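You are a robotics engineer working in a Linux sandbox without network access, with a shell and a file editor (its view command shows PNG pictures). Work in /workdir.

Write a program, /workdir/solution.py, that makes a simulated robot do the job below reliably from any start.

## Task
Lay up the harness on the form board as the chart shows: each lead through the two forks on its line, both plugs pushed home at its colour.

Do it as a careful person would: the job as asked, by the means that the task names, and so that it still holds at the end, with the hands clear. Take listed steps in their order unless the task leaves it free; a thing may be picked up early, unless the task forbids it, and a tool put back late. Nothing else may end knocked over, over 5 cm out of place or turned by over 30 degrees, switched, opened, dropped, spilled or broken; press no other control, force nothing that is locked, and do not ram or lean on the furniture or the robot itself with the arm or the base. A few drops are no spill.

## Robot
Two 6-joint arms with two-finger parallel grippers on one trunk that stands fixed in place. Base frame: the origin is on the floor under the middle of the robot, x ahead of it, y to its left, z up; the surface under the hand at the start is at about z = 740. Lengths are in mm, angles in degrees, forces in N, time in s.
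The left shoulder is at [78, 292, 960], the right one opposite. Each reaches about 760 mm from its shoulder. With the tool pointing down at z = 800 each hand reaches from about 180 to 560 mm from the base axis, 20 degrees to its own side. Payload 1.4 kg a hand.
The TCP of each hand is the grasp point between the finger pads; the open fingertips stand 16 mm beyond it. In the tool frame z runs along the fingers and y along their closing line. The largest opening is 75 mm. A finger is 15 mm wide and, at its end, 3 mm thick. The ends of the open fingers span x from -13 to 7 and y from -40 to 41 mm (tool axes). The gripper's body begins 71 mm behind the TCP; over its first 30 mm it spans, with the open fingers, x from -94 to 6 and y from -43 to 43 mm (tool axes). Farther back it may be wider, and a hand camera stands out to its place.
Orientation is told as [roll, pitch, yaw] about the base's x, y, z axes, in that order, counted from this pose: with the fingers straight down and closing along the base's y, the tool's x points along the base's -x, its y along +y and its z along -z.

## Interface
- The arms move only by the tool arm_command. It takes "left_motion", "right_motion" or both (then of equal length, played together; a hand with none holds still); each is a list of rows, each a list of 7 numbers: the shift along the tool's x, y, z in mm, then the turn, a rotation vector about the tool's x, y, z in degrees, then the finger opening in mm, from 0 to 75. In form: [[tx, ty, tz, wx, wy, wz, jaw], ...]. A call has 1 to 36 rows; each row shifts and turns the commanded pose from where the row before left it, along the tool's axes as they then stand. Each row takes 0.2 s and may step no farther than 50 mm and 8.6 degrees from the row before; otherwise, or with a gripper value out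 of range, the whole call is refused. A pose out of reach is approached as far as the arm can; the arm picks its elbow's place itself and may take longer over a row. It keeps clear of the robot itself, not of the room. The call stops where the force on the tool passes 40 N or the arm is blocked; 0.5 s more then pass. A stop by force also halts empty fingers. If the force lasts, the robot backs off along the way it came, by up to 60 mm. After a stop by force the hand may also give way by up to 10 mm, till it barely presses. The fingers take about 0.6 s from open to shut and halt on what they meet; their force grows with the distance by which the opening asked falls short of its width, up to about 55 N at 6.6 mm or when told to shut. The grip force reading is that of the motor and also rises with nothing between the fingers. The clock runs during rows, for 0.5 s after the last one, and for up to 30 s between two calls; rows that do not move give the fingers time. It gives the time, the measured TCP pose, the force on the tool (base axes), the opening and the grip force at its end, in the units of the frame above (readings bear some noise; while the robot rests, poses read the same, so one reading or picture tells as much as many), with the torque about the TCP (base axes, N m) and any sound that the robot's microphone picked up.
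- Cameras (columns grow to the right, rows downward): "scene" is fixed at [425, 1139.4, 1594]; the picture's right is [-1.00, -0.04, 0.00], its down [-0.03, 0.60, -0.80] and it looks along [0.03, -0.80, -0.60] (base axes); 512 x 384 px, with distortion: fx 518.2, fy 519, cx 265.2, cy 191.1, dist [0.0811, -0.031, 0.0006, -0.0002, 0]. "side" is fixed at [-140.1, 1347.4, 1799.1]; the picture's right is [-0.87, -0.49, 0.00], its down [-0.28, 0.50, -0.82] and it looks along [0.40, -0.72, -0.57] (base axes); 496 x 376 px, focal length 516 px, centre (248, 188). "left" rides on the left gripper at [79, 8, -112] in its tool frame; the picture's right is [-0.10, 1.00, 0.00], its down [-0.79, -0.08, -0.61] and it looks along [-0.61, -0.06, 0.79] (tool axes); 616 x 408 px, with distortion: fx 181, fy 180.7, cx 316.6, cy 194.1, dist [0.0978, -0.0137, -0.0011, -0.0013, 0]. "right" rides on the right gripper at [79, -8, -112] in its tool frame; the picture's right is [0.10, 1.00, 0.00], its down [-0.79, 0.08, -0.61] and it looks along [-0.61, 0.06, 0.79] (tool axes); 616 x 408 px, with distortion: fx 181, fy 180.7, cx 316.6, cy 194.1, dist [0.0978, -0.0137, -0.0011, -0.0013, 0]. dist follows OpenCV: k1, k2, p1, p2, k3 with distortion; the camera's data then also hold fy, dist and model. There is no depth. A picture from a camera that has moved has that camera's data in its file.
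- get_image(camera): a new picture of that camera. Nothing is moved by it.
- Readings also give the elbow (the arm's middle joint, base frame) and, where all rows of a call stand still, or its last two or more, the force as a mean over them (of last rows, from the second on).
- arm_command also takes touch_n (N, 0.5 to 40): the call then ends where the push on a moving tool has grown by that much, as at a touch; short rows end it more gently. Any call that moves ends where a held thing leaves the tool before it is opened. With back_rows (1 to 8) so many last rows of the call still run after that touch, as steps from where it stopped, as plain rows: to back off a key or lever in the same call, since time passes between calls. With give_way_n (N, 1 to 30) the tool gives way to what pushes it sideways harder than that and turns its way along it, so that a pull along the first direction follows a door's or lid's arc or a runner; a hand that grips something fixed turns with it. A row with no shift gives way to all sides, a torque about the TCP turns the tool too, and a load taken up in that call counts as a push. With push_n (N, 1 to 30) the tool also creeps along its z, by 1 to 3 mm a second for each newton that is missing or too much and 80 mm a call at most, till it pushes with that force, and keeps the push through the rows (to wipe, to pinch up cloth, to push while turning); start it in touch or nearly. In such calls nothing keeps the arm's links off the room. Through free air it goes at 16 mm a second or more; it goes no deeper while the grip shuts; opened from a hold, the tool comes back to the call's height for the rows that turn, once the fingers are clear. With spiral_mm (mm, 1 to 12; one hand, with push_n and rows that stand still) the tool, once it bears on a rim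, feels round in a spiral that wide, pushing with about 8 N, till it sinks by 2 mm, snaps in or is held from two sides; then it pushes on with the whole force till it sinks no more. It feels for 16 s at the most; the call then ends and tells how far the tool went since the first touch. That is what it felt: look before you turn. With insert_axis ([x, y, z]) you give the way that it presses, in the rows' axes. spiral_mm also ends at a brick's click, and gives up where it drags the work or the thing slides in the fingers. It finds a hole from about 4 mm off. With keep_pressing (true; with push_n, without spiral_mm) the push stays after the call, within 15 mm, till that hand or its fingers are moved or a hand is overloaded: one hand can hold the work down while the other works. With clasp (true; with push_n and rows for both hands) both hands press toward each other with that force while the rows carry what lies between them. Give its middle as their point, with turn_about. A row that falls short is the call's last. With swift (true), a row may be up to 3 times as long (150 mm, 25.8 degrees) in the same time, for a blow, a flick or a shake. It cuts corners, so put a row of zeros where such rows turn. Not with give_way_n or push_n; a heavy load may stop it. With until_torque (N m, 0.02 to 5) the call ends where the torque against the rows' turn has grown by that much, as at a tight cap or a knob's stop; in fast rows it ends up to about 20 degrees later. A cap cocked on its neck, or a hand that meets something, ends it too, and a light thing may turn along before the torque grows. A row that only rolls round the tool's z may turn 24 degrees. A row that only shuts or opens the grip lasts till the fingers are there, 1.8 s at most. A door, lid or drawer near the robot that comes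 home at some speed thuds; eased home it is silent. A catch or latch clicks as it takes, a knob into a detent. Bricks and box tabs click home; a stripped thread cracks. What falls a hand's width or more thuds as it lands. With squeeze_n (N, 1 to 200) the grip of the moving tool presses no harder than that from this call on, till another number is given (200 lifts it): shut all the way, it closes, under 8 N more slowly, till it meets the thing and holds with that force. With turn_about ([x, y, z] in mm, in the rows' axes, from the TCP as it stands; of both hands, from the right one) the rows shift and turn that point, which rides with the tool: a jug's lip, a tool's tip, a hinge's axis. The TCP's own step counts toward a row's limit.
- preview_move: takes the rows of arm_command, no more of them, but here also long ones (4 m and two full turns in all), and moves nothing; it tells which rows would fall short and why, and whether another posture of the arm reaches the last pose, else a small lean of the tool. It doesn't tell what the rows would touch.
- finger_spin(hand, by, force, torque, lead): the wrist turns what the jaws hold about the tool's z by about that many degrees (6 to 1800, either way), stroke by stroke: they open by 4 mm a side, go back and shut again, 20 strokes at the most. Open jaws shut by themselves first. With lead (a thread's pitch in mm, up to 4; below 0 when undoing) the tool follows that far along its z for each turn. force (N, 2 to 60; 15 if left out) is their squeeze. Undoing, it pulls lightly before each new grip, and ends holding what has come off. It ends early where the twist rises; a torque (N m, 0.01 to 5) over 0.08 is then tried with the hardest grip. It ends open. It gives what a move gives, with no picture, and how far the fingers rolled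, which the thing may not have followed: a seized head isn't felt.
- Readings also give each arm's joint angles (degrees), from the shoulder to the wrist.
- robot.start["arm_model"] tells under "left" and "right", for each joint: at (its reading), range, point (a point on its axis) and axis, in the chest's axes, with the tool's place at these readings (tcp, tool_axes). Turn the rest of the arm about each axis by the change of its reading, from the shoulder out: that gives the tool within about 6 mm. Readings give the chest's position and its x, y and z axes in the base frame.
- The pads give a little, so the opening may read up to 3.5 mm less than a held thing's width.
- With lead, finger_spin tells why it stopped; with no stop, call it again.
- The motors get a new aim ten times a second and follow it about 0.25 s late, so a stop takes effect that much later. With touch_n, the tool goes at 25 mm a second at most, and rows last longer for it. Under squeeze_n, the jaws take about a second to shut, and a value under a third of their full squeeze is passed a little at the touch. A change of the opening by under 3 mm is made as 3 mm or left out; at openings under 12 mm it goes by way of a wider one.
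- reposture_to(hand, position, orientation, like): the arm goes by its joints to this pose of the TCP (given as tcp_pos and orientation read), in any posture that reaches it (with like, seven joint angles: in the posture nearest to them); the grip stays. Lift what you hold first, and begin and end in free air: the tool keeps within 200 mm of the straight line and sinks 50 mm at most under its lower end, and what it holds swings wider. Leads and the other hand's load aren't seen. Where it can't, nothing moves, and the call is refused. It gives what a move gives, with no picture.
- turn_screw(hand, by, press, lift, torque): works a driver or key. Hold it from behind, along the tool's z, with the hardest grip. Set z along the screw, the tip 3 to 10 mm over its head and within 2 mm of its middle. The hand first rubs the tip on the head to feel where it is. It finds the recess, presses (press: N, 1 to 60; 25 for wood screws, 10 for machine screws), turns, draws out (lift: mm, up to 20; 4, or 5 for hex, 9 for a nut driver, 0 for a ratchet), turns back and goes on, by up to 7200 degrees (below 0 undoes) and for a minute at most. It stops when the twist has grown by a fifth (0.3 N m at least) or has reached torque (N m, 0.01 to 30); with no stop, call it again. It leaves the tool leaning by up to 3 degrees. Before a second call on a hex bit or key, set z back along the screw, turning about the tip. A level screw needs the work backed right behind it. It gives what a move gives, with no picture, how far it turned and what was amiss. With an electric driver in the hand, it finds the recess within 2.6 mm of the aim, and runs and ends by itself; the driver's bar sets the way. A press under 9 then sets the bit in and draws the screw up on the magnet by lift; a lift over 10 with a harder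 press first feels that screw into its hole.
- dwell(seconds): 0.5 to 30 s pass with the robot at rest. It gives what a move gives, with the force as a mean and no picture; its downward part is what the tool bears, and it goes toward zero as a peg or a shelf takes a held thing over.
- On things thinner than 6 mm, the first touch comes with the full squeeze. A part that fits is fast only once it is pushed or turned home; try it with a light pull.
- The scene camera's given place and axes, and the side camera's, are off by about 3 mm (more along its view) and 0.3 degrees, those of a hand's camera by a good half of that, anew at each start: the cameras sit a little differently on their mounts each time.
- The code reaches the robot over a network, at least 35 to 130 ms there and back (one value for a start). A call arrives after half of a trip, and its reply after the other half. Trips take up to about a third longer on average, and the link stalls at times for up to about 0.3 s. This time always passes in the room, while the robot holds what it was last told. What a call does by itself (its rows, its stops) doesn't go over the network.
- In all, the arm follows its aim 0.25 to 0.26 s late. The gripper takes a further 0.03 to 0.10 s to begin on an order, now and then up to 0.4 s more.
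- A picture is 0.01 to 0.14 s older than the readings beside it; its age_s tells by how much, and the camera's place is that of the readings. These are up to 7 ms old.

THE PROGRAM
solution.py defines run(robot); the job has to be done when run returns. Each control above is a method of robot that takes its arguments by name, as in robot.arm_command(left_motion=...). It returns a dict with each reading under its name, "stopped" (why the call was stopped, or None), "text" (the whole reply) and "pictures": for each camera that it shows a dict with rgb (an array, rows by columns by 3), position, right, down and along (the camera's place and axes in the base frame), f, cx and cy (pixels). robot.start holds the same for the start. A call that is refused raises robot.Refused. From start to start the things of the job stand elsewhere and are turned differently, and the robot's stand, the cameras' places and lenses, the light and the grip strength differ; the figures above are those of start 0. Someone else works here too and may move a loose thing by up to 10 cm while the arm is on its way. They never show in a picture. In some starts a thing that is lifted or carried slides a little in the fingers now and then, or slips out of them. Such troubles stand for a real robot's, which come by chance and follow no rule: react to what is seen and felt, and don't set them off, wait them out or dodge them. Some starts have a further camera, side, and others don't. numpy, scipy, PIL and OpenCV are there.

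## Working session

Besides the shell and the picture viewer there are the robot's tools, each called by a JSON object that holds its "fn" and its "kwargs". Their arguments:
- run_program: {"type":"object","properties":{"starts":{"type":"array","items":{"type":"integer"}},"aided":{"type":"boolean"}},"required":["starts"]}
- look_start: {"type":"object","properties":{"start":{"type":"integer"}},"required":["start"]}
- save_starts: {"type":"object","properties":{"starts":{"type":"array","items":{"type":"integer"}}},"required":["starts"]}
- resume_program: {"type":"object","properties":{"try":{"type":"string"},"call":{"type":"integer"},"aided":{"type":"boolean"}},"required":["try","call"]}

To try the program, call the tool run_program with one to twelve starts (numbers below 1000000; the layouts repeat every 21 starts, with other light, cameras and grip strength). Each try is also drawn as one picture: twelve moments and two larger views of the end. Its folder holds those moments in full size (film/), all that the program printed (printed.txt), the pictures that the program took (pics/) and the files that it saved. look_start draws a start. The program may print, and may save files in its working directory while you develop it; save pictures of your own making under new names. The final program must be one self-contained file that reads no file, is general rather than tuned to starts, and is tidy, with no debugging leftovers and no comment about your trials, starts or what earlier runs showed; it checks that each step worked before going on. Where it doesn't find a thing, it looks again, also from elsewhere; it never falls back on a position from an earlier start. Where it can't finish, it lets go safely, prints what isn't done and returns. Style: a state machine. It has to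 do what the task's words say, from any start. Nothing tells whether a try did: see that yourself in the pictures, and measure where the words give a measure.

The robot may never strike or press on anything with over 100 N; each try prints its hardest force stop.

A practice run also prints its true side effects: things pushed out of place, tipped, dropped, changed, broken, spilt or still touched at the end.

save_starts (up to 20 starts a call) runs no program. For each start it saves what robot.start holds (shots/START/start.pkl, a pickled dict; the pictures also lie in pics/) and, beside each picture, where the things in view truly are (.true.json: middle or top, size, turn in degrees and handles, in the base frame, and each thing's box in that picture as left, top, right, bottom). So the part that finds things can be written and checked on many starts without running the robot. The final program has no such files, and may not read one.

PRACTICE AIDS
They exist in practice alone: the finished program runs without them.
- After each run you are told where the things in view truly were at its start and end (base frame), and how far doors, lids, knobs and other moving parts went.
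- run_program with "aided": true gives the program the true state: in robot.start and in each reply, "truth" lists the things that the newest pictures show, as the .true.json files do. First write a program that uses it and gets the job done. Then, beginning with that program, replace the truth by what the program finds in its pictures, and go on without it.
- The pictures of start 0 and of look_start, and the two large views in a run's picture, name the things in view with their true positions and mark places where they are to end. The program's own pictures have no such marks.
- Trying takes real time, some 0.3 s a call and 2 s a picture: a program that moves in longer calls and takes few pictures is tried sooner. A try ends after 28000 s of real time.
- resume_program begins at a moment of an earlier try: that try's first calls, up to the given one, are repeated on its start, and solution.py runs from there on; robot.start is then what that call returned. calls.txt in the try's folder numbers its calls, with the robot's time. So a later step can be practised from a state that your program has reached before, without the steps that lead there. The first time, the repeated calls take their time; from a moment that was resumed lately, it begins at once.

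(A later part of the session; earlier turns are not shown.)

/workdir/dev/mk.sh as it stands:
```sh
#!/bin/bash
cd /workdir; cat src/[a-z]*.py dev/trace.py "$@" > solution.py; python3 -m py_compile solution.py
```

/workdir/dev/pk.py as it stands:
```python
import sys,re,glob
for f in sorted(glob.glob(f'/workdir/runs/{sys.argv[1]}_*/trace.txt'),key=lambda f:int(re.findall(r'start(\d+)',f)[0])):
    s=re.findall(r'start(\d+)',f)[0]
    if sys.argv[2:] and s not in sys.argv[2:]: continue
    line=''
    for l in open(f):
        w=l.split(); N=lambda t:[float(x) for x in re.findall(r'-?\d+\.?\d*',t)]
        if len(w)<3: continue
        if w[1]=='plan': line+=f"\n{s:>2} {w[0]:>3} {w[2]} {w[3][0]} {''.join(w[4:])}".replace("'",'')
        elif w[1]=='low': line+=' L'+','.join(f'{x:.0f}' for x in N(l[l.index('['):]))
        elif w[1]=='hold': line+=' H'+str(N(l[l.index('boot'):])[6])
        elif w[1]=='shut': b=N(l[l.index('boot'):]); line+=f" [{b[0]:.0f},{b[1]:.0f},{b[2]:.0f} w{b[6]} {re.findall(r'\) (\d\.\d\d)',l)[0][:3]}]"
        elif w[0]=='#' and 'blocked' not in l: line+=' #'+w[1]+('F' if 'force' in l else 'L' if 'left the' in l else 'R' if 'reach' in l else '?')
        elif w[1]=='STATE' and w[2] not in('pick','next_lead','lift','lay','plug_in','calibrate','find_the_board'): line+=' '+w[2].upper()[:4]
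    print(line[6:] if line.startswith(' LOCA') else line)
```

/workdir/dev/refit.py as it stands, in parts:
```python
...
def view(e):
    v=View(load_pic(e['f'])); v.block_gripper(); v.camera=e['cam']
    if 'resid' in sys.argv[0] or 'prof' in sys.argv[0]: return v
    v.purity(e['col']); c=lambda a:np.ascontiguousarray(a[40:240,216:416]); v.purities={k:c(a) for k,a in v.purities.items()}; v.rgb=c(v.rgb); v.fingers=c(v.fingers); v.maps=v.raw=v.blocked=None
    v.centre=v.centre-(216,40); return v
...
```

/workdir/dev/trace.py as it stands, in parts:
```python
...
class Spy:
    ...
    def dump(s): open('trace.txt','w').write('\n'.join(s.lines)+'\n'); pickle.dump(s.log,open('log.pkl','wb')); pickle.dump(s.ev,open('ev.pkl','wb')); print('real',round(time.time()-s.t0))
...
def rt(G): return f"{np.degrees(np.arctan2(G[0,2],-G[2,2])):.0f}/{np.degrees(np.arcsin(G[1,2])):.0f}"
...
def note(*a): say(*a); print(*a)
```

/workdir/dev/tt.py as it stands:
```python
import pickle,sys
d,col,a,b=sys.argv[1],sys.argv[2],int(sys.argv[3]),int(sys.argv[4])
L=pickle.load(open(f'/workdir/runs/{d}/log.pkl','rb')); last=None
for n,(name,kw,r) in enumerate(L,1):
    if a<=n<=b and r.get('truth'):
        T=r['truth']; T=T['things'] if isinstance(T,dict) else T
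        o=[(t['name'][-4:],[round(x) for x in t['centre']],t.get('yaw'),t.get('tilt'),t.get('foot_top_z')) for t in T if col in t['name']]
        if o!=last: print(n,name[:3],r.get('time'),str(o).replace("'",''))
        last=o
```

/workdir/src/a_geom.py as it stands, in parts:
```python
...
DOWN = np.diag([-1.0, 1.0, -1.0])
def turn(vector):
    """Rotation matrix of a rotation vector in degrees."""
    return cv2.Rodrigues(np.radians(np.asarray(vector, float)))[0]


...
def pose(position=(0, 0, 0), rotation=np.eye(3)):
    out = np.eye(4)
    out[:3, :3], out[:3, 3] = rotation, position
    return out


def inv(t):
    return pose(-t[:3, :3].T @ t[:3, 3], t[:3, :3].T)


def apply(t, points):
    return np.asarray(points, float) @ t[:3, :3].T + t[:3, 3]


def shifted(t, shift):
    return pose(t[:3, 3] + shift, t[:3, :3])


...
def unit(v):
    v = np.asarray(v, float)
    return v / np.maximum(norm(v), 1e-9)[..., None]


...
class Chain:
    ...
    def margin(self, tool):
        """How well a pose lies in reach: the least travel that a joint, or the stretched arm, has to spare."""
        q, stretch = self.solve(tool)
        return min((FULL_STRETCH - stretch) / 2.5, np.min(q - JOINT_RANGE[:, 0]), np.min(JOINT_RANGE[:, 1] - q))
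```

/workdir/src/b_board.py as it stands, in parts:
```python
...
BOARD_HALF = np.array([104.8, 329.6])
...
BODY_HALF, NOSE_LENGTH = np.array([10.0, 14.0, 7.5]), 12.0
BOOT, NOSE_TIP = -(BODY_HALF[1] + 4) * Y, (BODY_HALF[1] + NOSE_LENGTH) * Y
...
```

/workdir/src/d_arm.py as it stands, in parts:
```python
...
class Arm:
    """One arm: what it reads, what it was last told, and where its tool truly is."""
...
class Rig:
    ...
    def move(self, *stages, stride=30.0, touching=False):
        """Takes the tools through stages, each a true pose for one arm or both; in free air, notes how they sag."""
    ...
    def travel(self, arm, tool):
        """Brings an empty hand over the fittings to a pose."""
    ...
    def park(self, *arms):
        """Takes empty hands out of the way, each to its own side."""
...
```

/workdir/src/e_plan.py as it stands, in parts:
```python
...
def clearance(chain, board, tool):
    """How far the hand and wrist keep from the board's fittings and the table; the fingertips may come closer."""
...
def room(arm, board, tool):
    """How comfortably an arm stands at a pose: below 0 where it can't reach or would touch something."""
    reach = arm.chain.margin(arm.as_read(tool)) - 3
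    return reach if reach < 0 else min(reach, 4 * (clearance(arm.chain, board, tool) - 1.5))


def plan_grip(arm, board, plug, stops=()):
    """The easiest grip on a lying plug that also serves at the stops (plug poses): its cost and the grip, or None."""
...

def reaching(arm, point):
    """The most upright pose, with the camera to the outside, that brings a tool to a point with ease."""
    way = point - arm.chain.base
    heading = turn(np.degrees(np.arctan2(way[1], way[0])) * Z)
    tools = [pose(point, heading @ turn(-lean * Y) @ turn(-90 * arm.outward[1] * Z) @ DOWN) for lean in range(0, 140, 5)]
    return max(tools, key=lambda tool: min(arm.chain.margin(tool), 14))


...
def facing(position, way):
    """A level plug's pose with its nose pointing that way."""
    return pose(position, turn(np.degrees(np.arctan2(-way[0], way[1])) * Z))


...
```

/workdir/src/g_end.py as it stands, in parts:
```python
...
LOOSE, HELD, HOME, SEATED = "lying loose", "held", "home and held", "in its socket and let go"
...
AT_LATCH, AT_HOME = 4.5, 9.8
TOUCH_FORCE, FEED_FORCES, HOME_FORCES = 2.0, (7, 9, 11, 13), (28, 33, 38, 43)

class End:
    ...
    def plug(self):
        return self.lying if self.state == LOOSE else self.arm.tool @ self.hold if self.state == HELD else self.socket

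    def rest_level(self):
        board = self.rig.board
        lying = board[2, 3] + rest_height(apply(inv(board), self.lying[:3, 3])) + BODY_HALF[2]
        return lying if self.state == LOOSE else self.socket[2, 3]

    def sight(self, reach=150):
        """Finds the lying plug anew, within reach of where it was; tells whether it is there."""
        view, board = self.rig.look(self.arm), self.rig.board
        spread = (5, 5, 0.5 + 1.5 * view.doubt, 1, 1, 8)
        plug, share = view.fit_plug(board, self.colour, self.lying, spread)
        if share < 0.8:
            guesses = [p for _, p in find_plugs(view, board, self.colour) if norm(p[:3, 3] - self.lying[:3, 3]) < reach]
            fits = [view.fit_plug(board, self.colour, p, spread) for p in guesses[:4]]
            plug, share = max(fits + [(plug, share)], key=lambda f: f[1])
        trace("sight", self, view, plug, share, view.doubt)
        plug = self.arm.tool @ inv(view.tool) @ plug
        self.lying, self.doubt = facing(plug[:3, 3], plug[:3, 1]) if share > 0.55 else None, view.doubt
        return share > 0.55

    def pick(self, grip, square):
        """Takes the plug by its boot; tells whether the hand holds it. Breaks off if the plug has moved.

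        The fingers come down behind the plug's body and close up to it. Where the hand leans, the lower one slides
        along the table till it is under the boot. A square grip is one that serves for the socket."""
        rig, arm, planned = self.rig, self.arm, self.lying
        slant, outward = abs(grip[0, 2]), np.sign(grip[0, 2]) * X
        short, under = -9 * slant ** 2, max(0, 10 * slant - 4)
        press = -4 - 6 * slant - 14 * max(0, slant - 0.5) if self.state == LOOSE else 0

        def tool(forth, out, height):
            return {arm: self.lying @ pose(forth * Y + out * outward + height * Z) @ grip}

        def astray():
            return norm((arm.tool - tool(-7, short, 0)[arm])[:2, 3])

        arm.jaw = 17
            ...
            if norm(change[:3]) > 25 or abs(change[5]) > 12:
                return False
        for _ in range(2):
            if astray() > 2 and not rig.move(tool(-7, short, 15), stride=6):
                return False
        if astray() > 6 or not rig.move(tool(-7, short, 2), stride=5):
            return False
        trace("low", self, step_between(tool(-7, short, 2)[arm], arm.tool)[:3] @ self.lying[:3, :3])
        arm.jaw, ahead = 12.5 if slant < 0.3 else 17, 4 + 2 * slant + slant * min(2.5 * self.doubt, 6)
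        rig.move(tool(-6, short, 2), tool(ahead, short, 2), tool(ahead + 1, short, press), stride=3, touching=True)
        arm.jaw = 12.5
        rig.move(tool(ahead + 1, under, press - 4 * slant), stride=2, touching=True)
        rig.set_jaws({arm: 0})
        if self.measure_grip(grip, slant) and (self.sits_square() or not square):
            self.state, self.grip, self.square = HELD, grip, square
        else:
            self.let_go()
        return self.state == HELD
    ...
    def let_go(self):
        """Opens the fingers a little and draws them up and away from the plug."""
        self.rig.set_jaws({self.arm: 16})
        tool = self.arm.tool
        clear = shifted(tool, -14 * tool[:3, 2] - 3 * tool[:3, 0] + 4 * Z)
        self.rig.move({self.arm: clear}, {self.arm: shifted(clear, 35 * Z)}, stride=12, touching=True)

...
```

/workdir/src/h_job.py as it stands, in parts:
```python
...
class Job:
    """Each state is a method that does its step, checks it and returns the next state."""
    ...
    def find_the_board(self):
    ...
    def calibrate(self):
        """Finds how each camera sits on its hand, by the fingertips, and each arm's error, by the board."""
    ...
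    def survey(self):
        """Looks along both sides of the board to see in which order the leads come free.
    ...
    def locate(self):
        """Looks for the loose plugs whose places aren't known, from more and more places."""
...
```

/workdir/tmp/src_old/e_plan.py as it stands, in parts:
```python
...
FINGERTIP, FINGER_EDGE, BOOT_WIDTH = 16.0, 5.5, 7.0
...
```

```bash
cd /workdir; sed -n 125,132p runs/036_start19/trace.txt | cut -c1-260; python3 - <<'E'
import pickle,numpy as np
L=pickle.load(open('runs/036_start19/log.pkl','rb'))
for n in range(122,134):
    name,kw,r=L[n-1]
    if name!='get_image': print(n,name,{k:(len(v) if hasattr(v,'__len__') else v) for k,v in kw.items()},r['right_tcp_pos'],r['right_orientation'],r['right_contact_force'],r['right_gripper_width'],r['stopped'],r.get('heard'))
print(np.round(L[127][1]['right_motion'],1))
E
grep -h " seated " runs/036_*/trace.txt runs/030_*/trace.txt | awk '{print $NF}' | sort -n | uniq -c | tr '\n' ';'; echo; grep -c "#" runs/036_*/trace.txt; grep -h "  #" runs/036_*/trace.txt | cut -c6-150 | sed 's/^[0-9]* //; s/[0-9.]\+/N/g' | sort | uniq -c | sort -rn | head -20
```

```text
124 nose rB (117, 123) 0.92  err [ 0.1 -0.8  0.4] y2 p-1 TRUE [-0.2 10.7  0.7] p4 [-1.1 11.5  0.7] 11.5 [ -1.1 -32.4  -1.7] [ 5.9  0.3 10.3] 6.1
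124 STATE  release red
128 STATE  inspect_plugs red
130 ~ left sag [ 0.  -0.1  0.2 -0.2 -0.  -0. ]
131 seated rA (197, 207) 1.00  err [0.4 0.1 0. ] y0 p-1 12.3
133 ~ right sag [-0.1 -0.2 -0.1 -0.2 -0.1  0.1]
134 seated rB (137, 155) 0.85  err [-0.4 -1.  -0.2] y-5 p-0 10.8
134 STATE  inspect_forks red
122 arm_command {'right_motion': 17} [610.3, -131.1, 780.1] [-15.1, 1.6, 93.7] [2.2, 4.5, 3.0] 6.1 stopped in row 8 (right hand): the arm was blocked; the commanded pose is now the measured one snap
123 arm_command {'right_motion': 4} [608.9, -130.0, 781.5] [-15.1, 3.3, 94.0] [-1.3, 0.0, -0.3] 6.1 None None
125 arm_command {'left_motion': 4} [608.8, -130.0, 781.6] [-15.1, 3.3, 94.0] [-2.3, -0.5, -1.5] 6.1 None None
126 arm_command {'left_motion': 7} [608.8, -130.0, 781.7] [-15.1, 3.4, 94.0] [-0.9, 0.3, -0.4] 6.1 None None
127 arm_command {'right_motion': 4} [608.2, -132.0, 784.4] [-15.1, 4.2, 93.9] [-1.8, 0.8, -0.4] 16.0 None None
128 arm_command {'right_motion': 7} [595.2, -132.4, 781.7] [-12.6, 6.8, 94.8] [6.4, 4.8, -0.2] 16.7 None None
129 reposture_to {'hand': 4, 'position': 3, 'orientation': 3, 'like': 7} [594.8, -132.2, 781.5] [-12.5, 6.8, 94.9] [7.4, 5.1, 0.1] 16.7 None None
130 arm_command {'left_motion': 4} [594.1, -131.9, 780.9] [-12.4, 6.8, 94.9] [6.0, 4.0, 1.9] 16.7 None None
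132 reposture_to {'hand': 5, 'position': 3, 'orientation': 3, 'like': 7} [598.3, -128.7, 783.3] [-13.4, 6.4, 95.2] [-1.1, -0.5, -0.9] 16.2 None None
133 arm_command {'right_motion': 6} [601.1, -133.8, 825.6] [-24.7, -0.6, 92.6] [1.9, 1.5, -0.5] 16.0 None None
[[  3.4  12.6   6.6  -2.3   2.   -0.4  16. ]
 [ -0.8  -4.4 -16.7   0.7  -0.3   0.1  16. ]
 [  0.5   5.9  -3.7  -1.4   0.5  -0.2  16. ]
 [  2.8   9.6  -0.9  -2.3   0.8  -0.4  16. ]
 [  4.   17.9  13.   -4.2   1.4  -0.7  16. ]
 [  2.9   8.4   0.4  -2.1   0.7  -0.4  16. ]
 [  1.    2.8   0.2  -0.7   0.2  -0.1  16. ]]
      1 9.2;      1 9.7;      1 9.9;      1 10.1;      1 10.4;      1 10.8;      2 11.0;      3 11.1;      2 11.2;      3 11.3;      6 11.4;      7 11.5;      6 11.6;     10 11.7;      9 11.8;      8 11.9;      9 12.0;     11 12.1;     24 12.2;     22 12.3;     27 12.4;     21 12.5;     19 12.6;      7 12.7;      7 12.8;
runs/036_start13/trace.txt:6
runs/036_start15/trace.txt:5
runs/036_start16/trace.txt:5
runs/036_start17/trace.txt:4
runs/036_start19/trace.txt:5
runs/036_start4/trace.txt:7
runs/036_start6/trace.txt:8
runs/036_start7/trace.txt:6
runs/036_start8/trace.txt:6
     20 stopped in row N (left hand): the arm was blocked; the commanded pose is now the measured one [] snap
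     19 stopped in row N (right hand): the arm was blocked; the commanded pose is now the measured one [] snap
      4 stopped in row N (right hand): the arm was blocked (hand on something outside); the commanded pose is now the measured one [] None
      3 stopped in row N (right hand): the arm was blocked; the commanded pose is now the measured one [] None
      2 stopped in row N (left hand): the arm was blocked; the commanded pose is now the measured one [] None
      1 stopped in row N (right hand): the held thing left the tool; the commanded pose is now the measured one [] thud
      1 stopped in row N (right hand): the force on the tool passed its limit at N N (the readings are from after the stop); the commanded pose is n
      1 stopped in row N (left hand): the force on the tool passed its limit at N N (the readings are from after the stop); the commanded pose is no
      1 None ['left hand out of reach, approached as far as the arm can: row N (row N: the arm is stretched; short by N mm and N degrees)'] Non
```

```bash
cd /workdir; for a in "4 195 226" "6 297 338" "7 381 422" "8 326 372"; do set -- $a; echo "== $1"; awk -v a=$2 -v b=$3 '{n=($1=="#")?$2:$1} n>=a && n<=b' runs/036_start$1/trace.txt | grep -v " ~ \|STATE" | cut -c1-170; done
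```

```text
== 4
197 found yA [684.1 296.7 747.5] 10.0
197 found yB [ 762.  -284.7  747.5] 170.0
197 plan yB False (92, '-55/0')
199 sight yB (26, 33) 0.95  err [-0.9  0.4  6.8] y-1 p1 2.0
201 sight yB (13, 13) 0.97  err [-1.5  1.   4.3] y-0 p0 1.8
203 low yB [-1.6 -1.4  2.9]
207 shut yB (0, 0) 0.85 boot [ -1.8 -11.8  15.1] [ -8.2 -21.5  -8.6] w 0.0 err [-3.7 -2.7  5.7] y9 p-6 [-1.1 -0.7  0.3]
209 plan yB False (92, '-55/0')
211 sight yB (0, 9) 0.90  err [-0.9  0.8  3.7] y-0 p0 1.9
211 plan yB False (94, '-55/0')
213 sight yB (18, 18) 1.00  err [ 0.2 -2.7  3.4] y-2 p0 2.1
215 low yB [ 0.2 -0.   1. ]
   # 218 stopped in row 2 (right hand): the force on the tool passed its limit at 40 N (the readings are from after the stop); the commanded pose is now the measured one 
220 shut yB (0, 0) 0.69 boot [ -1.9 -10.2   9.5] [-75.3   6.3   3.8] w 0.0 err [-14.3 -12.3  12.8] y-11 p6 [-0.5 -0.7  0.5]
222 plan yB False (100, '-60/0')
225 sight yB (0, 0) 0.97  err [0.  1.4 3.7] y-0 p0 2.1
225 plan yB False None
225 plan yA False (37, '30/0')
== 6
299 found yA [737.4 434.8 747.5] 0.0
299 found yB [ 744.9 -159.2  747.5] -180.0
299 plan yB False (92, '-55/0')
301 sight yB (29, 41) 0.93  err [ 0.6 -0.7  3.3] y-1 p0 0.5
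303 sight yB (6, 24) 1.00  err [-2.1 -0.6  4.7] y-1 p0 1.6
306 low yB [-0.4  0.9  0.1]
310 shut yB (18, 18) 0.95 boot [ 0.2 -4.1 20.8] [-53.2  -0.1  -4.3] w 0.0 err [-5.8 -4.9  7.9] y-2 p2 [-2.4 -0.4  0.9]
312 plan yB False (93, '-55/0')
314 sight yB (0, 11) 0.97  err [-3.3 -0.2  4.3] y-0 p0 1.8
316 low yB [-0.3 -1.4  1.4]
   # 318 stopped in row 11 (right hand): the arm was blocked (hand on something outside); the commanded pose is now the measured one [] None
321 shut yB (0, 0) 0.79 boot [-3.9 -3.3 13.3] [-74.5   3.8  -4.2] w 0.0 err [-13.1 -10.5  11.4] y-12 p6 [ 1.   1.2 -0.5]
323 plan yB False (104, '-60/0')
326 sight yB (17, 19) 0.95  err [-1.9  0.1  2.6] y0 p0 1.9
326 plan yB False (120, '-60/-10')
328 sight yB (14, 20) 0.95  err [ 1.7 -1.2 -1.3] y-0 p-1 2.1
330 low yB [ 0.2 -0.1  2.7]
   # 332 stopped in row 12 (right hand): the arm was blocked (hand on something outside); the commanded pose is now the measured one [] None
335 shut yB (0, 0) 0.83 boot [ 2.2  0.  17.5] [-58.4  13.3   1.8] w 0.0 err [-4.1 -3.1  4.4] y-15 p8 [-1.1  0.3  0.2]
337 plan yB False None
337 plan yA False (60, '40/0')
== 7
382 moving  [-1.1 -1.4  0.3]
383 found bA [709.1 287.8 747.5] 170.0
383 found bB [ 764.3 -330.3  747.5] 180.0
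383 plan bB False (70, '-45/0')
385 sight bB (59, 66) 0.88  err [0.8 0.3 1.2] y-0 p1 0.7
387 sight bB (20, 20) 0.93  err [-0.1 -3.4  2.6] y-1 p1 1.7
389 low bB [-0.2 -0.4  0.3]
393 shut bB (17, 18) 0.95 boot [ 3.7 -0.9 17.5] [-43.8   1.6  -2.2] w 0.0 err [-0.1 -3.7  5.5] y-2 p2 [-1.4 -0.1  0.9]
395 plan bB False (70, '-45/0')
397 sight bB (23, 23) 0.87  err [0.1 1.8 1.4] y-0 p-0 1.9
399 low bB [-2.1 -0.6  1.7]
   # 401 stopped in row 10 (right hand): the arm was blocked (hand on something outside); the commanded pose is now the measured one [] None
404 shut bB (0, 0) 0.00 boot [ 1.6 -0.9 11.7] [-48.6  -2.5   1. ] w 0.0 err [-17.2 -21.2   1. ] y-11 p0 [-1.2  0.5 -0.2]
406 plan bB False (80, '-50/0')
409 sight bB (18, 18) 0.90  err [0.7 2.4 0.8] y-1 p-0 2.0
409 plan bB False (103, '-60/0')
411 moving  [-0.9 -1.7 -0.4]
412 sight bB (0, 4) 0.93  err [-0.7 -3.2  2.7] y-2 p0 2.2
414 low bB [-0.  -0.1  1.3]
418 shut bB (0, 0) 0.59 boot [ 5.5 -7.9 14.5] [-55.8   8.9   4.4] w 0.0 err [-0.1 -6.   8.7] y-10 p7 [-3.6 -0.1  7.3]
   # 419 stopped in row 4 (right hand): the arm was blocked (hand on something outside); the commanded pose is now the measured one [] None
421 plan bB False (103, '-60/0')
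421 plan bA False (53, '-35/0')
== 8
328 found yA [793.1 314.7 747.5] -10.0
328 found yB [ 699.9 -272.5  747.5] 170.0
328 plan yB False (54, '-35/0')
330 moving  [-1.6 -0.2 -1.5]
331 sight yB (129, 152) 0.93  err [ 0.3 -0.4  1.3] y-0 p1 0.2
333 sight yB (55, 67) 0.90  err [ 0.3 -0.4  2.1] y-1 p1 0.2
336 low yB [ 0.1  0.3 -1.7]
340 shut yB (39, 48) 0.95 boot [ 6.5  0.6 12. ] [-31.9   3.    0.5] w 5.7 err [-0.4 -1.   1.5] y-1 p2 [-1.8 -0.3  0. ]
340 plan yA False (91, '55/0')
342 sight yA (21, 22) 0.95  err [-0.2  1.2  3.8] y-1 p-0 2.2
344 sight yA (19, 19) 1.00  err [-1.3 -0.9  3.8] y0 p1 2.3
347 low yA [ 0.3 -1.6 -0.7]
351 shut yA (0, 0) 0.55 boot [3.2 9.4 9.2] [74.7 -0.8  5.4] w 0.0 err [-11.3  14.4  13.1] y2 p1 [-0.6  0.2  0.3]
353 plan yA False (91, '55/0')
355 sight yA (20, 20) 0.38  err [0.8 4.7 3.6] y158 p0 2.3
358 found yA [823.2 301.8 747.5] -10.0
358 plan yA False None
   # 360 stopped in row 15 (right hand): the held thing left the tool; the commanded pose is now the measured one [] thud
362 hold yB (227, 282) 0.00 boot [ 6.5  0.6 12. ] [-31.9   3.    0.5] w 0.0 err [-12.6  63.6 218.4] y4 p2
370 found yB [811.2 264.8 747.5] -20.0
370 plan yB False None
370 plan yA False None
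```

```bash
cd /workdir; for r in 022 023 024 025 026 027 030 036; do python3 dev/pk.py $r 2>/dev/null | sed 's/ H[0-9.]*//g' | grep -E ",-?(4[05]|5[05]|6[05])/" | grep "\[" | cut -c1-75 | sed "s/^/$r /"; done; python3 dev/tt.py 036_start6 "yellow plug" 303 322 | cut -c1-200;  python3 dev/tt.py 036_start4 "yellow plug" 201 222 | cut -c1-200; python3 dev/tt.py 036_start8 "yellow plug" 344 356 | cut -c1-200
```

```text
022  1 234 yB F (104,-45/-20) L-1,-0,6 [8,-1,16 w2.2 0.8]
022  1 246 yB F (104,-45/-20) L-2,-0,4 [4,-0,16 w5.4 0.8]
022  1 254 yA F (93,55/0) L4,1,9 [3,-0,13 w6.5 0.8] SET_
022  3 198 bA F (120,60/-10) L-0,0,-3 [5,-1,14 w0.0 0.8]
022  3 210 bA F (114,65/0) L-2,0,-2 [5,1,14 w0.0 0.7] #220F
022  3 221 bA F (120,60/-10) L4,1,13 #226F [6,0,15 w0.0 0.8]
022  3 241 yB F (59,-40/0) L2,0,-4 [1,-0,14 w7.0 0.8]
022  6 182 bA T (57,40/0) L1,-2,-1 [3,-0,12 w6.8 0.8] GIVE #256F #259? LOCA
022  6 263 yB F (92,-55/0) L-4,-1,6 [8,-0,16 w3.0 0.5]
022  6 280 yB F (94,-55/0) L2,2,-2 [5,0,13 w5.7 0.8]
022  6 288 yA T (74,40/0) L4,1,6 [4,-1,14 w6.1 0.8]
022  6 299 yA T (75,40/0) L-0,1,-2 [8,-1,13 w4.6 0.5]
022  6 315 yA F (73,45/0) L-1,2,1 [2,-1,14 w7.2 0.8] SET_
022 13 139 bB T (64,-40/0) L0,1,2 [2,-0,12 w0.0 0.0]
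022 13 158 bB F (77,-50/0) L1,-0,-1 #163F [5,0,14 w5.2 0.8]
022 13 166 bA F (79,50/0) L-0,1,0 [2,-0,12 w6.8 0.8] SET_
022 13 281 yB F (103,-45/-20) L0,1,-1 [5,0,17 w4.8 0.9]
022 17 143 bB T (52,-40/0) L2,2,-1 [1,0,14 w7.0 0.8]
022 17 151 bA F (92,55/0) L-1,0,-3 [2,-0,12 w7.0 0.8] SET_
022 17 249 yB F (85,-45/-10) L-2,1,4 [3,0,13 w6.6 0.9]
026  0 190 bA F (56,40/0) L3,1,13 [2,-1,16 w7.0 0.9] SET_
026  0 265 yB F (73,-40/-10) L-2,1,2 [4,0,14 w5.5 0.9]
026  2 193 bB F (63,-40/0) L0,2,-1 [3,0,13 w7.1 0.9]
026  2 319 yB F (90,-45/-10) L-1,2,1 [5,0,13 w5.8 0.8]
026  9 245 yB F (64,-40/0) L-2,1,3 [2,0,13 w7.0 0.9]
026 10 173 bB F (55,-40/0) L1,1,2 [3,4,17 w0.0 0.9]
026 10 186 bB F (57,-40/0) L-2,0,3 [3,-0,12 w7.0 0.9]
026 10 194 bA F (50,40/0) L-1,1,1 [2,-1,13 w7.0 0.9] SET_
026 10 291 yB F (59,-40/0) L-4,0,6 [2,0,12 w6.7 0.9]
026 12 281 yB F (98,-50/-10) L-2,1,2 [2,0,15 w6.8 0.9]
027  1 400 yB F (104,-45/-20) L-1,-1,6 [5,0,14 w5.8 0.8]
027  1 411 yA F (94,55/0) L-0,-0,0 [-8,0,18 w0.0 0.9]
027  3 179 bA F (130,60/-20) L2,-0,4 [6,-1,15 w4.6 0.9] SET_
027  5 192 bA F (91,55/0) L1,-2,4 [3,-0,16 w5.7 0.9] SET_
030  3 194 yB F (61,-40/0) L1,-0,1 [4,-0,12 w7.0 1.0]
030  3 306 bA F (130,65/-10) L1,-2,4 [3,-0,14 w6.5 0.9] SET_
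030  5 185 yA F (55,40/0) L-0,-0,0 [2,-0,12 w6.9 0.9]OIS LOCA
030  5 311 bA F (93,55/0) L-1,-1,2 [3,-0,15 w6.9 0.9] SET_
030  7 437 bB F (69,-45/0) L-1,-1,-1 [3,-0,12 w7.0 0.9]
030  7 450 bA F (58,40/0) L-2,0,1 [3,-1,13 w6.8 0.9] SET_
030 11 194 bB F (51,-40/0) L1,-0,-1 [4,-0,11 w7.0 0.9]
030 11 204 bA F (106,55/-10) L1,-1,4 [10,0,14 w2.8 0.9]
030 11 220 bA F (103,60/0) L0,-0,3 [6,-0,12 w5.0 0.9] SET_ #231L TAKE LOCA
036  4 197 yB F (92,-55/0) L-2,-1,3 [-2,-12,15 w0.0 0.8]
036  4 211 yB F (94,-55/0) L0,-0,1 #218F [-2,-10,10 w0.0 0.6]
036  4 325 bB F (55,-40/0) L0,-1,-1 [3,-0,11 w7.1 0.9]
036  4 334 bA F (89,45/-10) L2,-2,3 [2,-1,14 w6.8 0.9] SET_
036  6 196 bA F (57,40/0) L2,-1,3 [2,-1,15 w7.2 0.9] SET_
036  6 299 yB F (92,-55/0) L-0,1,0 [0,-4,21 w0.0 0.9]
036  6 312 yB F (93,-55/0) L-0,-1,1 [-4,-3,13 w0.0 0.7]
036  6 326 yB F (120,-60/-10) L0,-0,3 [2,0,18 w0.0 0.8]
036  6 337 yA F (60,40/0) L2,-1,6 [4,0,11 w7.2 0.9]OIS LOCA
036  7 240 yB F (57,-40/0) L-0,1,0 [4,0,13 w6.8 0.9]
036  7 383 bB F (70,-45/0) L-0,-0,0 [4,-1,18 w0.0 0.9]
036  7 395 bB F (70,-45/0) L-2,-1,2 [2,-1,12 w0.0 0.0]
036  7 409 bB F (103,-60/0) L-0,-0,1 [6,-8,14 w0.0 0.5]
036  7 424 bA F (59,40/0) L-0,-1,1 [7,-1,13 w5.0 0.9]OIS LOCA
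036  8 217 bA F (54,40/0) L0,-1,2 [2,-1,12 w7.2 0.9] SET_
036  8 340 yA F (91,55/0) L0,-2,-1 [3,9,9 w0.0 0.5]
036  8 515 yA F (114,65/0) L6,-1,5 #522R [-6,-20,14 w0.0 0.7]
036 13 190 bB F (64,-45/0) L0,2,-2 [3,0,11 w7.2 0.9]
036 13 200 bA F (80,50/0) L1,-1,2 [2,4,21 w0.0 0.9]
036 13 214 bA F (94,55/0) L1,0,2 [1,14,6 w0.0 0.5]
036 13 327 yB F (102,-45/-20) L0,0,1 [5,0,15 w6.0 0.9]
036 15 204 bA F (76,40/-10) L1,-0,2 [7,-1,13 w4.9 0.9] SET_
036 15 323 yB F (60,-40/0) L-5,-1,8 [3,1,13 w6.8 0.9]
036 16 213 bA F (52,40/0) L1,-1,2 [1,-1,14 w7.3 0.9] SET_
036 16 334 yB F (82,-50/0) L-2,-2,5 [8,1,13 w4.6 0.9]
036 16 344 yA F (65,40/0) L-1,-2,-1 [3,-1,15 w6.8 0.9] SET_
036 17 231 bB F (52,-40/0) L2,1,-1 [3,0,11 w7.0 0.9]
036 17 240 bA F (92,55/0) L1,-0,3 [2,-1,14 w7.0 0.9] SET_
036 17 342 yB F (85,-45/-10) L-1,-1,2 [4,0,14 w5.8 0.9]
303 get None [(plug, [740, 433, 747], 2.0, 90, [740.0, 755.0]), (plug, [749, -160, 747], -179.0, 90, [740.0, 755.0])]
307 arm 406.5 [(plug, [740, 433, 747], 2.0, 90, [740.0, 755.0]), (plug, [755, -160, 747], -179.0, 90, [740.0, 755.0])]
308 arm 409.1 [(plug, [740, 433, 747], 2.0, 90, [740.0, 755.0]), (plug, [767, -159, 747], -177.0, 90, [740.0, 755.0])]
309 arm 410.6 [(plug, [740, 433, 747], 3.0, 90, [740.0, 755.0]), (plug, [775, -159, 747], -174.0, 90, [740.0, 755.0])]
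317 arm 422.8 [(plug, [740, 433, 747], 3.0, 90, [740.0, 755.0]), (plug, [778, -159, 747], -173.0, 90, [740.0, 755.0])]
318 arm 426.1 [(plug, [740, 433, 747], 3.0, 90, [740.0, 755.0]), (plug, [794, -157, 747], -165.0, 90, [740.0, 755.0])]
320 arm 428.8 [(plug, [740, 432, 747], 3.0, 90, [740.0, 755.0]), (plug, [798, -156, 747], -160.0, 90, [740.0, 755.0])]
322 arm 430.6 [(plug, [740, 432, 747], 3.0, 90, [740.0, 755.0]), (plug, [799, -155, 747], -159.0, 90, [740.0, 755.0])]
201 get None [(plug, [684, 299, 747], 8.0, 90, [740.0, 755.0]), (plug, [763, -282, 747], 171.0, 90, [740.0, 755.0])]
204 arm 284.2 [(plug, [684, 299, 747], 8.0, 90, [740.0, 755.0]), (plug, [768, -284, 747], 175.0, 90, [740.0, 755.0])]
205 arm 286.8 [(plug, [684, 299, 747], 8.0, 90, [740.0, 755.0]), (plug, [783, -285, 747], -178.0, 90, [740.0, 755.0])]
206 arm 288.4 [(plug, [684, 298, 747], 7.0, 90, [740.0, 755.0]), (plug, [790, -285, 747], -176.0, 90, [740.0, 755.0])]
208 arm 290.4 [(plug, [684, 298, 747], 7.0, 90, [740.0, 755.0]), (plug, [797, -284, 747], -170.0, 90, [740.0, 755.0])]
216 arm 303.2 [(plug, [684, 291, 747], 8.0, 90, [740.0, 755.0]), (plug, [806, -290, 747], -168.0, 90, [740.0, 755.0])]
217 arm 305.9 [(plug, [684, 291, 747], 8.0, 90, [740.0, 755.0]), (plug, [817, -287, 747], -167.0, 90, [740.0, 755.0])]
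218 arm 306.8 [(plug, [684, 290, 747], 8.0, 90, [740.0, 755.0]), (plug, [825, -285, 747], -166.0, 90, [740.0, 755.0])]
221 arm 310.2 [(plug, [684, 290, 747], 8.0, 90, [740.0, 755.0]), (plug, [829, -284, 747], -161.0, 90, [740.0, 755.0])]
344 get None [(plug, [792, 304, 747], -9.0, 90, [740.0, 755.0]), (plug, [698, -283, 748], 170.0, 90, [740.0, 755.0])]
346 arm 448.2 [(plug, [792, 304, 747], -9.0, 90, [740.0, 755.0]), (plug, [698, -284, 748], 170.0, 90, [740.0, 755.0])]
347 arm 449.8 [(plug, [792, 303, 747], -9.0, 90, [740.0, 755.0]), (plug, [699, -284, 748], 170.0, 90, [740.0, 755.0])]
348 arm 453.2 [(plug, [800, 301, 747], -11.0, 90, [740.0, 755.0]), (plug, [699, -284, 748], 170.0, 90, [740.0, 755.0])]
349 arm 455.8 [(plug, [815, 298, 747], -14.0, 90, [740.0, 755.0]), (plug, [699, -284, 748], 170.0, 90, [740.0, 755.0])]
350 arm 457.3 [(plug, [821, 296, 747], -16.0, 90, [740.0, 755.0]), (plug, [699, -284, 748], 170.0, 90, [740.0, 755.0])]
352 arm 458.9 [(plug, [823, 295, 747], -18.0, 90, [740.0, 755.0]), (plug, [699, -284, 748], 170.0, 90, [740.0, 755.0])]
354 arm 462.5 [(plug, [823, 295, 747], -18.0, 90, [740.0, 755.0]), (plug, [699, -285, 748], 170.0, 90, [740.0, 755.0])]
```

```bash
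cd /workdir; python3 - <<'E'
s=open('src/g_end.py').read()
s=s.replace("""        short, under = -9 * slant ** 2, max(0, 10 * slant - 4)
""","""        short, under, ahead = -9 * slant ** 2, max(0, 10 * slant - 4), 4 + 2 * slant
""")
s=s.replace("""        arm.jaw, ahead = 12.5 if slant < 0.3 else 17, 4 + 2 * slant + slant * min(2.5 * self.doubt, 6)
""","""        arm.jaw = 12.5 if slant < 0.3 else 17
""")
s=s.replace("""        self.lying, self.doubt = facing(plug[:3, 3], plug[:3, 1]) if share > 0.55 else None, view.doubt
""","""        self.lying = facing(plug[:3, 3], plug[:3, 1]) if share > 0.55 else None
""")
open('src/g_end.py','w').write(s)
E
cat > dev/reach.py <<'E'
exec(open('/workdir/dev/lib.py').read())
st=pickle.load(open(sorted(glob.glob('/workdir/shots/*/start.pkl'))[0],'rb'))
arm=Arm('left',st); board=pose((530,0,752))
def tipped(arm,point,lean,roll=90,skew=0):
    way=point-arm.chain.base; h=turn((np.degrees(np.arctan2(way[1],way[0]))+skew)*Z)
    return pose(point,h@turn(-lean*Y)@turn(-roll*arm.outward[1]*Z)@DOWN)@pose(-16*Z)
if __name__=='__main__':
  for y in (0,100,200,292,400,500):
    o=[]
    for x in range(700,880,10):
        best=max((min(arm.chain.margin(t)-3,clearance(arm.chain,board,t)),L) for L in range(0,90,5) for t in [tipped(arm,np.array([x,y,748.]),L)])
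        if best[0]>0: o.append(f'{x}:{best[1]}({best[0]:.0f})')
    print(y,' '.join(o))
  for y in (0,100,200,292,400,500):
    o=[]
    for x in range(660,840,10):
        p=plan_grip(arm,board,facing([x,y,747.5],Y))
        if p: o.append(f'{x}:{np.degrees(np.arcsin(p[1][0,2])):.0f}/{p[0]:.0f}')
    print(y,' '.join(o))
E
python3 dev/reach.py
```

```text
0 
100 700:45(9) 710:45(9) 720:50(8) 730:50(8) 740:55(8) 750:55(6) 760:60(4) 770:60(2)
200 700:35(10) 710:40(10) 720:40(9) 730:45(9) 740:50(8) 750:50(8) 760:55(8) 770:55(6) 780:60(6) 790:65(4) 800:65(1)
292 700:35(7) 710:35(8) 720:40(6) 730:45(9) 740:45(9) 750:50(8) 760:50(8) 770:55(8) 780:60(6) 790:60(5) 800:60(1)
400 700:35(10) 710:40(10) 720:40(10) 730:45(9) 740:50(8) 750:50(8) 760:55(8) 770:55(6) 780:60(6) 790:65(3) 800:65(1)
500 700:45(9) 710:45(9) 720:50(8) 730:50(8) 740:55(8) 750:55(6) 760:60(5) 770:65(4) 780:65(1)
0 
100 660:35/55 670:34/61 680:40/64 690:45/70 700:39/77 710:50/83 720:44/89 730:49/97 740:54/106 750:46/115 760:50/124 770:54/134
200 660:30/30 670:30/36 680:35/40 690:35/46 700:40/51 710:40/56 720:40/62 730:45/68 740:45/74 750:50/82 760:55/91 770:60/101 780:54/109 790:59/120
292 670:25/35 680:25/36 690:30/35 700:30/41 710:35/45 720:40/50 730:40/56 740:40/62 750:45/68 760:45/74 770:50/82 780:55/91 790:60/102 800:65/114
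400 660:25/25 670:25/28 680:25/34 690:30/33 700:30/39 710:35/43 720:35/49 730:40/54 740:40/60 750:45/66 760:45/72 770:50/80 780:55/89 790:55/95 800:65/114
500 660:30/30 670:30/31 680:30/37 690:35/41 700:35/47 710:40/52 720:40/58 730:40/63 740:45/70 750:50/77 760:50/83 770:55/92 780:60/103 790:65/115
```

```bash
cd /workdir; python3 - <<'E'
s=open('src/e_plan.py').read()
s=s.replace('''def reaching(arm, point):
    """The most upright pose, with the camera to the outside, that brings a tool to a point with ease."""
    way = point - arm.chain.base
    heading = turn(np.degrees(np.arctan2(way[1], way[0])) * Z)
    tools = [pose(point, heading @ turn(-lean * Y) @ turn(-90 * arm.outward[1] * Z) @ DOWN) for lean in range(0, 140, 5)]
    return max(tools, key=lambda tool: min(arm.chain.margin(tool), 14))
''','''def leanings(arm, point):
    """Tool poses at a point, with the camera to the outside: upright first, then pointing ever more away from the shoulder."""
    way = point - arm.chain.base
    heading = turn(np.degrees(np.arctan2(way[1], way[0])) * Z)
    return [pose(point, heading @ turn(-lean * Y) @ turn(-90 * arm.outward[1] * Z) @ DOWN) for lean in range(0, 140, 5)]


def reaching(arm, point):
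    """The most upright pose that brings a tool to a point with ease."""
    return max(leanings(arm, point), key=lambda tool: min(arm.chain.margin(tool), 14))


def fingering(arm, board, point):
    """The most upright pose that sets the fingertips on a point, clear of the fittings; None where there is none."""
    tool = max((tool @ pose(-FINGERTIP * Z) for tool in leanings(arm, point)), key=lambda tool: min(room(arm, board, tool), 6))
    return tool if room(arm, board, tool) > -1 else None
''')
open('src/e_plan.py','w').write(s)

s=open('src/g_end.py').read()
s=s.replace('''    def pick(self, grip, square):
''','''    def rake_path(self):
        """Tool poses that set the fingertips on the lying plug's far side and draw it nearer; none if out of reach."""
        arm, board, top = self.arm, self.rig.board, self.lying[:3, 3].copy()
        way, top[2] = unit((arm.chain.base - top) * (1, 1, 0)), self.rest_level() + BODY_HALF[2] + 2
        starts = [fingering(arm, board, top - beyond * way) for beyond in (12, 8, 4, 0)]
        path = [tool for tool in starts if tool is not None][:1]
        for point in top + np.arange(15, 100, 15)[:, None] * way:
            tool = fingering(arm, board, point - 8 * way)
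            if not path or tool is None or np.all(np.abs(apply(inv(board), point)[:2]) < BOARD_HALF + 38):
                break
            path.append(tool)
        return path if len(path) > 1 else []

    def rake(self):
        """Draws a plug that lies far off nearer, under the shut fingers' tips, and sees where it has got to."""
        rig, arm = self.rig, self.arm
        arm.jaw = 0
        for height in (60, 18):
            path = self.rake_path()
            if not (path and rig.travel(arm, shifted(path[0], height * Z)) and self.sight()):
                return
        path = self.rake_path()
        if path and rig.move({arm: shifted(path[0], 14 * Z)}, stride=6):
            pressed = [{arm: shifted(tool, -RAKE_PRESS * Z)} for tool in path]
            rig.move(*pressed, {arm: shifted(path[-1], 12 * Z)}, stride=6, touching=True)
            self.lying = shifted(self.lying, (path[-1] - path[0]) @ [0, 0, FINGERTIP, 1] * (1, 1, 0, 0) @ np.eye(4, 3))
            rig.move({arm: shifted(path[-1], 55 * Z)}, stride=20)
            self.sight()

    def pick(self, grip, square):
''')
s=s.replace('''TOUCH_FORCE, FEED_FORCES''','''RAKE_PRESS = 18.0
TOUCH_FORCE, FEED_FORCES''')
s=s.replace('''            self.lying = shifted(self.lying, (path[-1] - path[0]) @ [0, 0, FINGERTIP, 1] * (1, 1, 0, 0) @ np.eye(4, 3))
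''','''            self.lying = shifted(self.lying, apply(path[-1], FINGERTIP * Z) - apply(path[0], FINGERTIP * Z))
''')
open('src/g_end.py','w').write(s)
E
cat > dev/e26.py <<'E'


def run(robot):
    robot=Spy(robot)
    try:
        job=Job(robot); rig=job.rig
        job.find_the_board(); job.calibrate(); job.survey()
        for col in job.waiting[2:4]:
            job.colour=col; job.ends=job.leads[col]; job.locate()
            for end in job.ends[::-1]:
                for k in range(3):
                    if end.lying is None: job.locate()
                    plan=plan_grip(end.arm,rig.board,end.lying)
                    if plan and abs(plan[1][0,2])<0.6: break
                    t0=robot.plug(col,end.lying[:3,3]); p=end.rake_path()
                    if not p: note(col[0],end.index,'no rake',end.lying[:3,3],plan and rt(plan[1])); break
                    end.rake(); t1=robot.plug(col,np.array(t0['centre'])-30*X) if t0 else None
                    note(robot.n,col[0],end.index,plan and rt(plan[1]),len(p),t0 and (t0['centre'][:2],t0['yaw']),t1 and (t1['centre'],t1['yaw']),'lost' if end.lying is None else '')
                if k and plan and end.lying is not None:
                    ok=end.pick(plan[1],False); note('  pick',rt(plan[1]),ok,end.arm.width,end.hold is not None and apply(end.hold,BOOT))
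                    if ok: end.let_go(); end.state=LOOSE
                rig.park(end.arm)
    finally: robot.dump()
E
bash dev/mk.sh dev/e26.py
```

```text
(no output)
```

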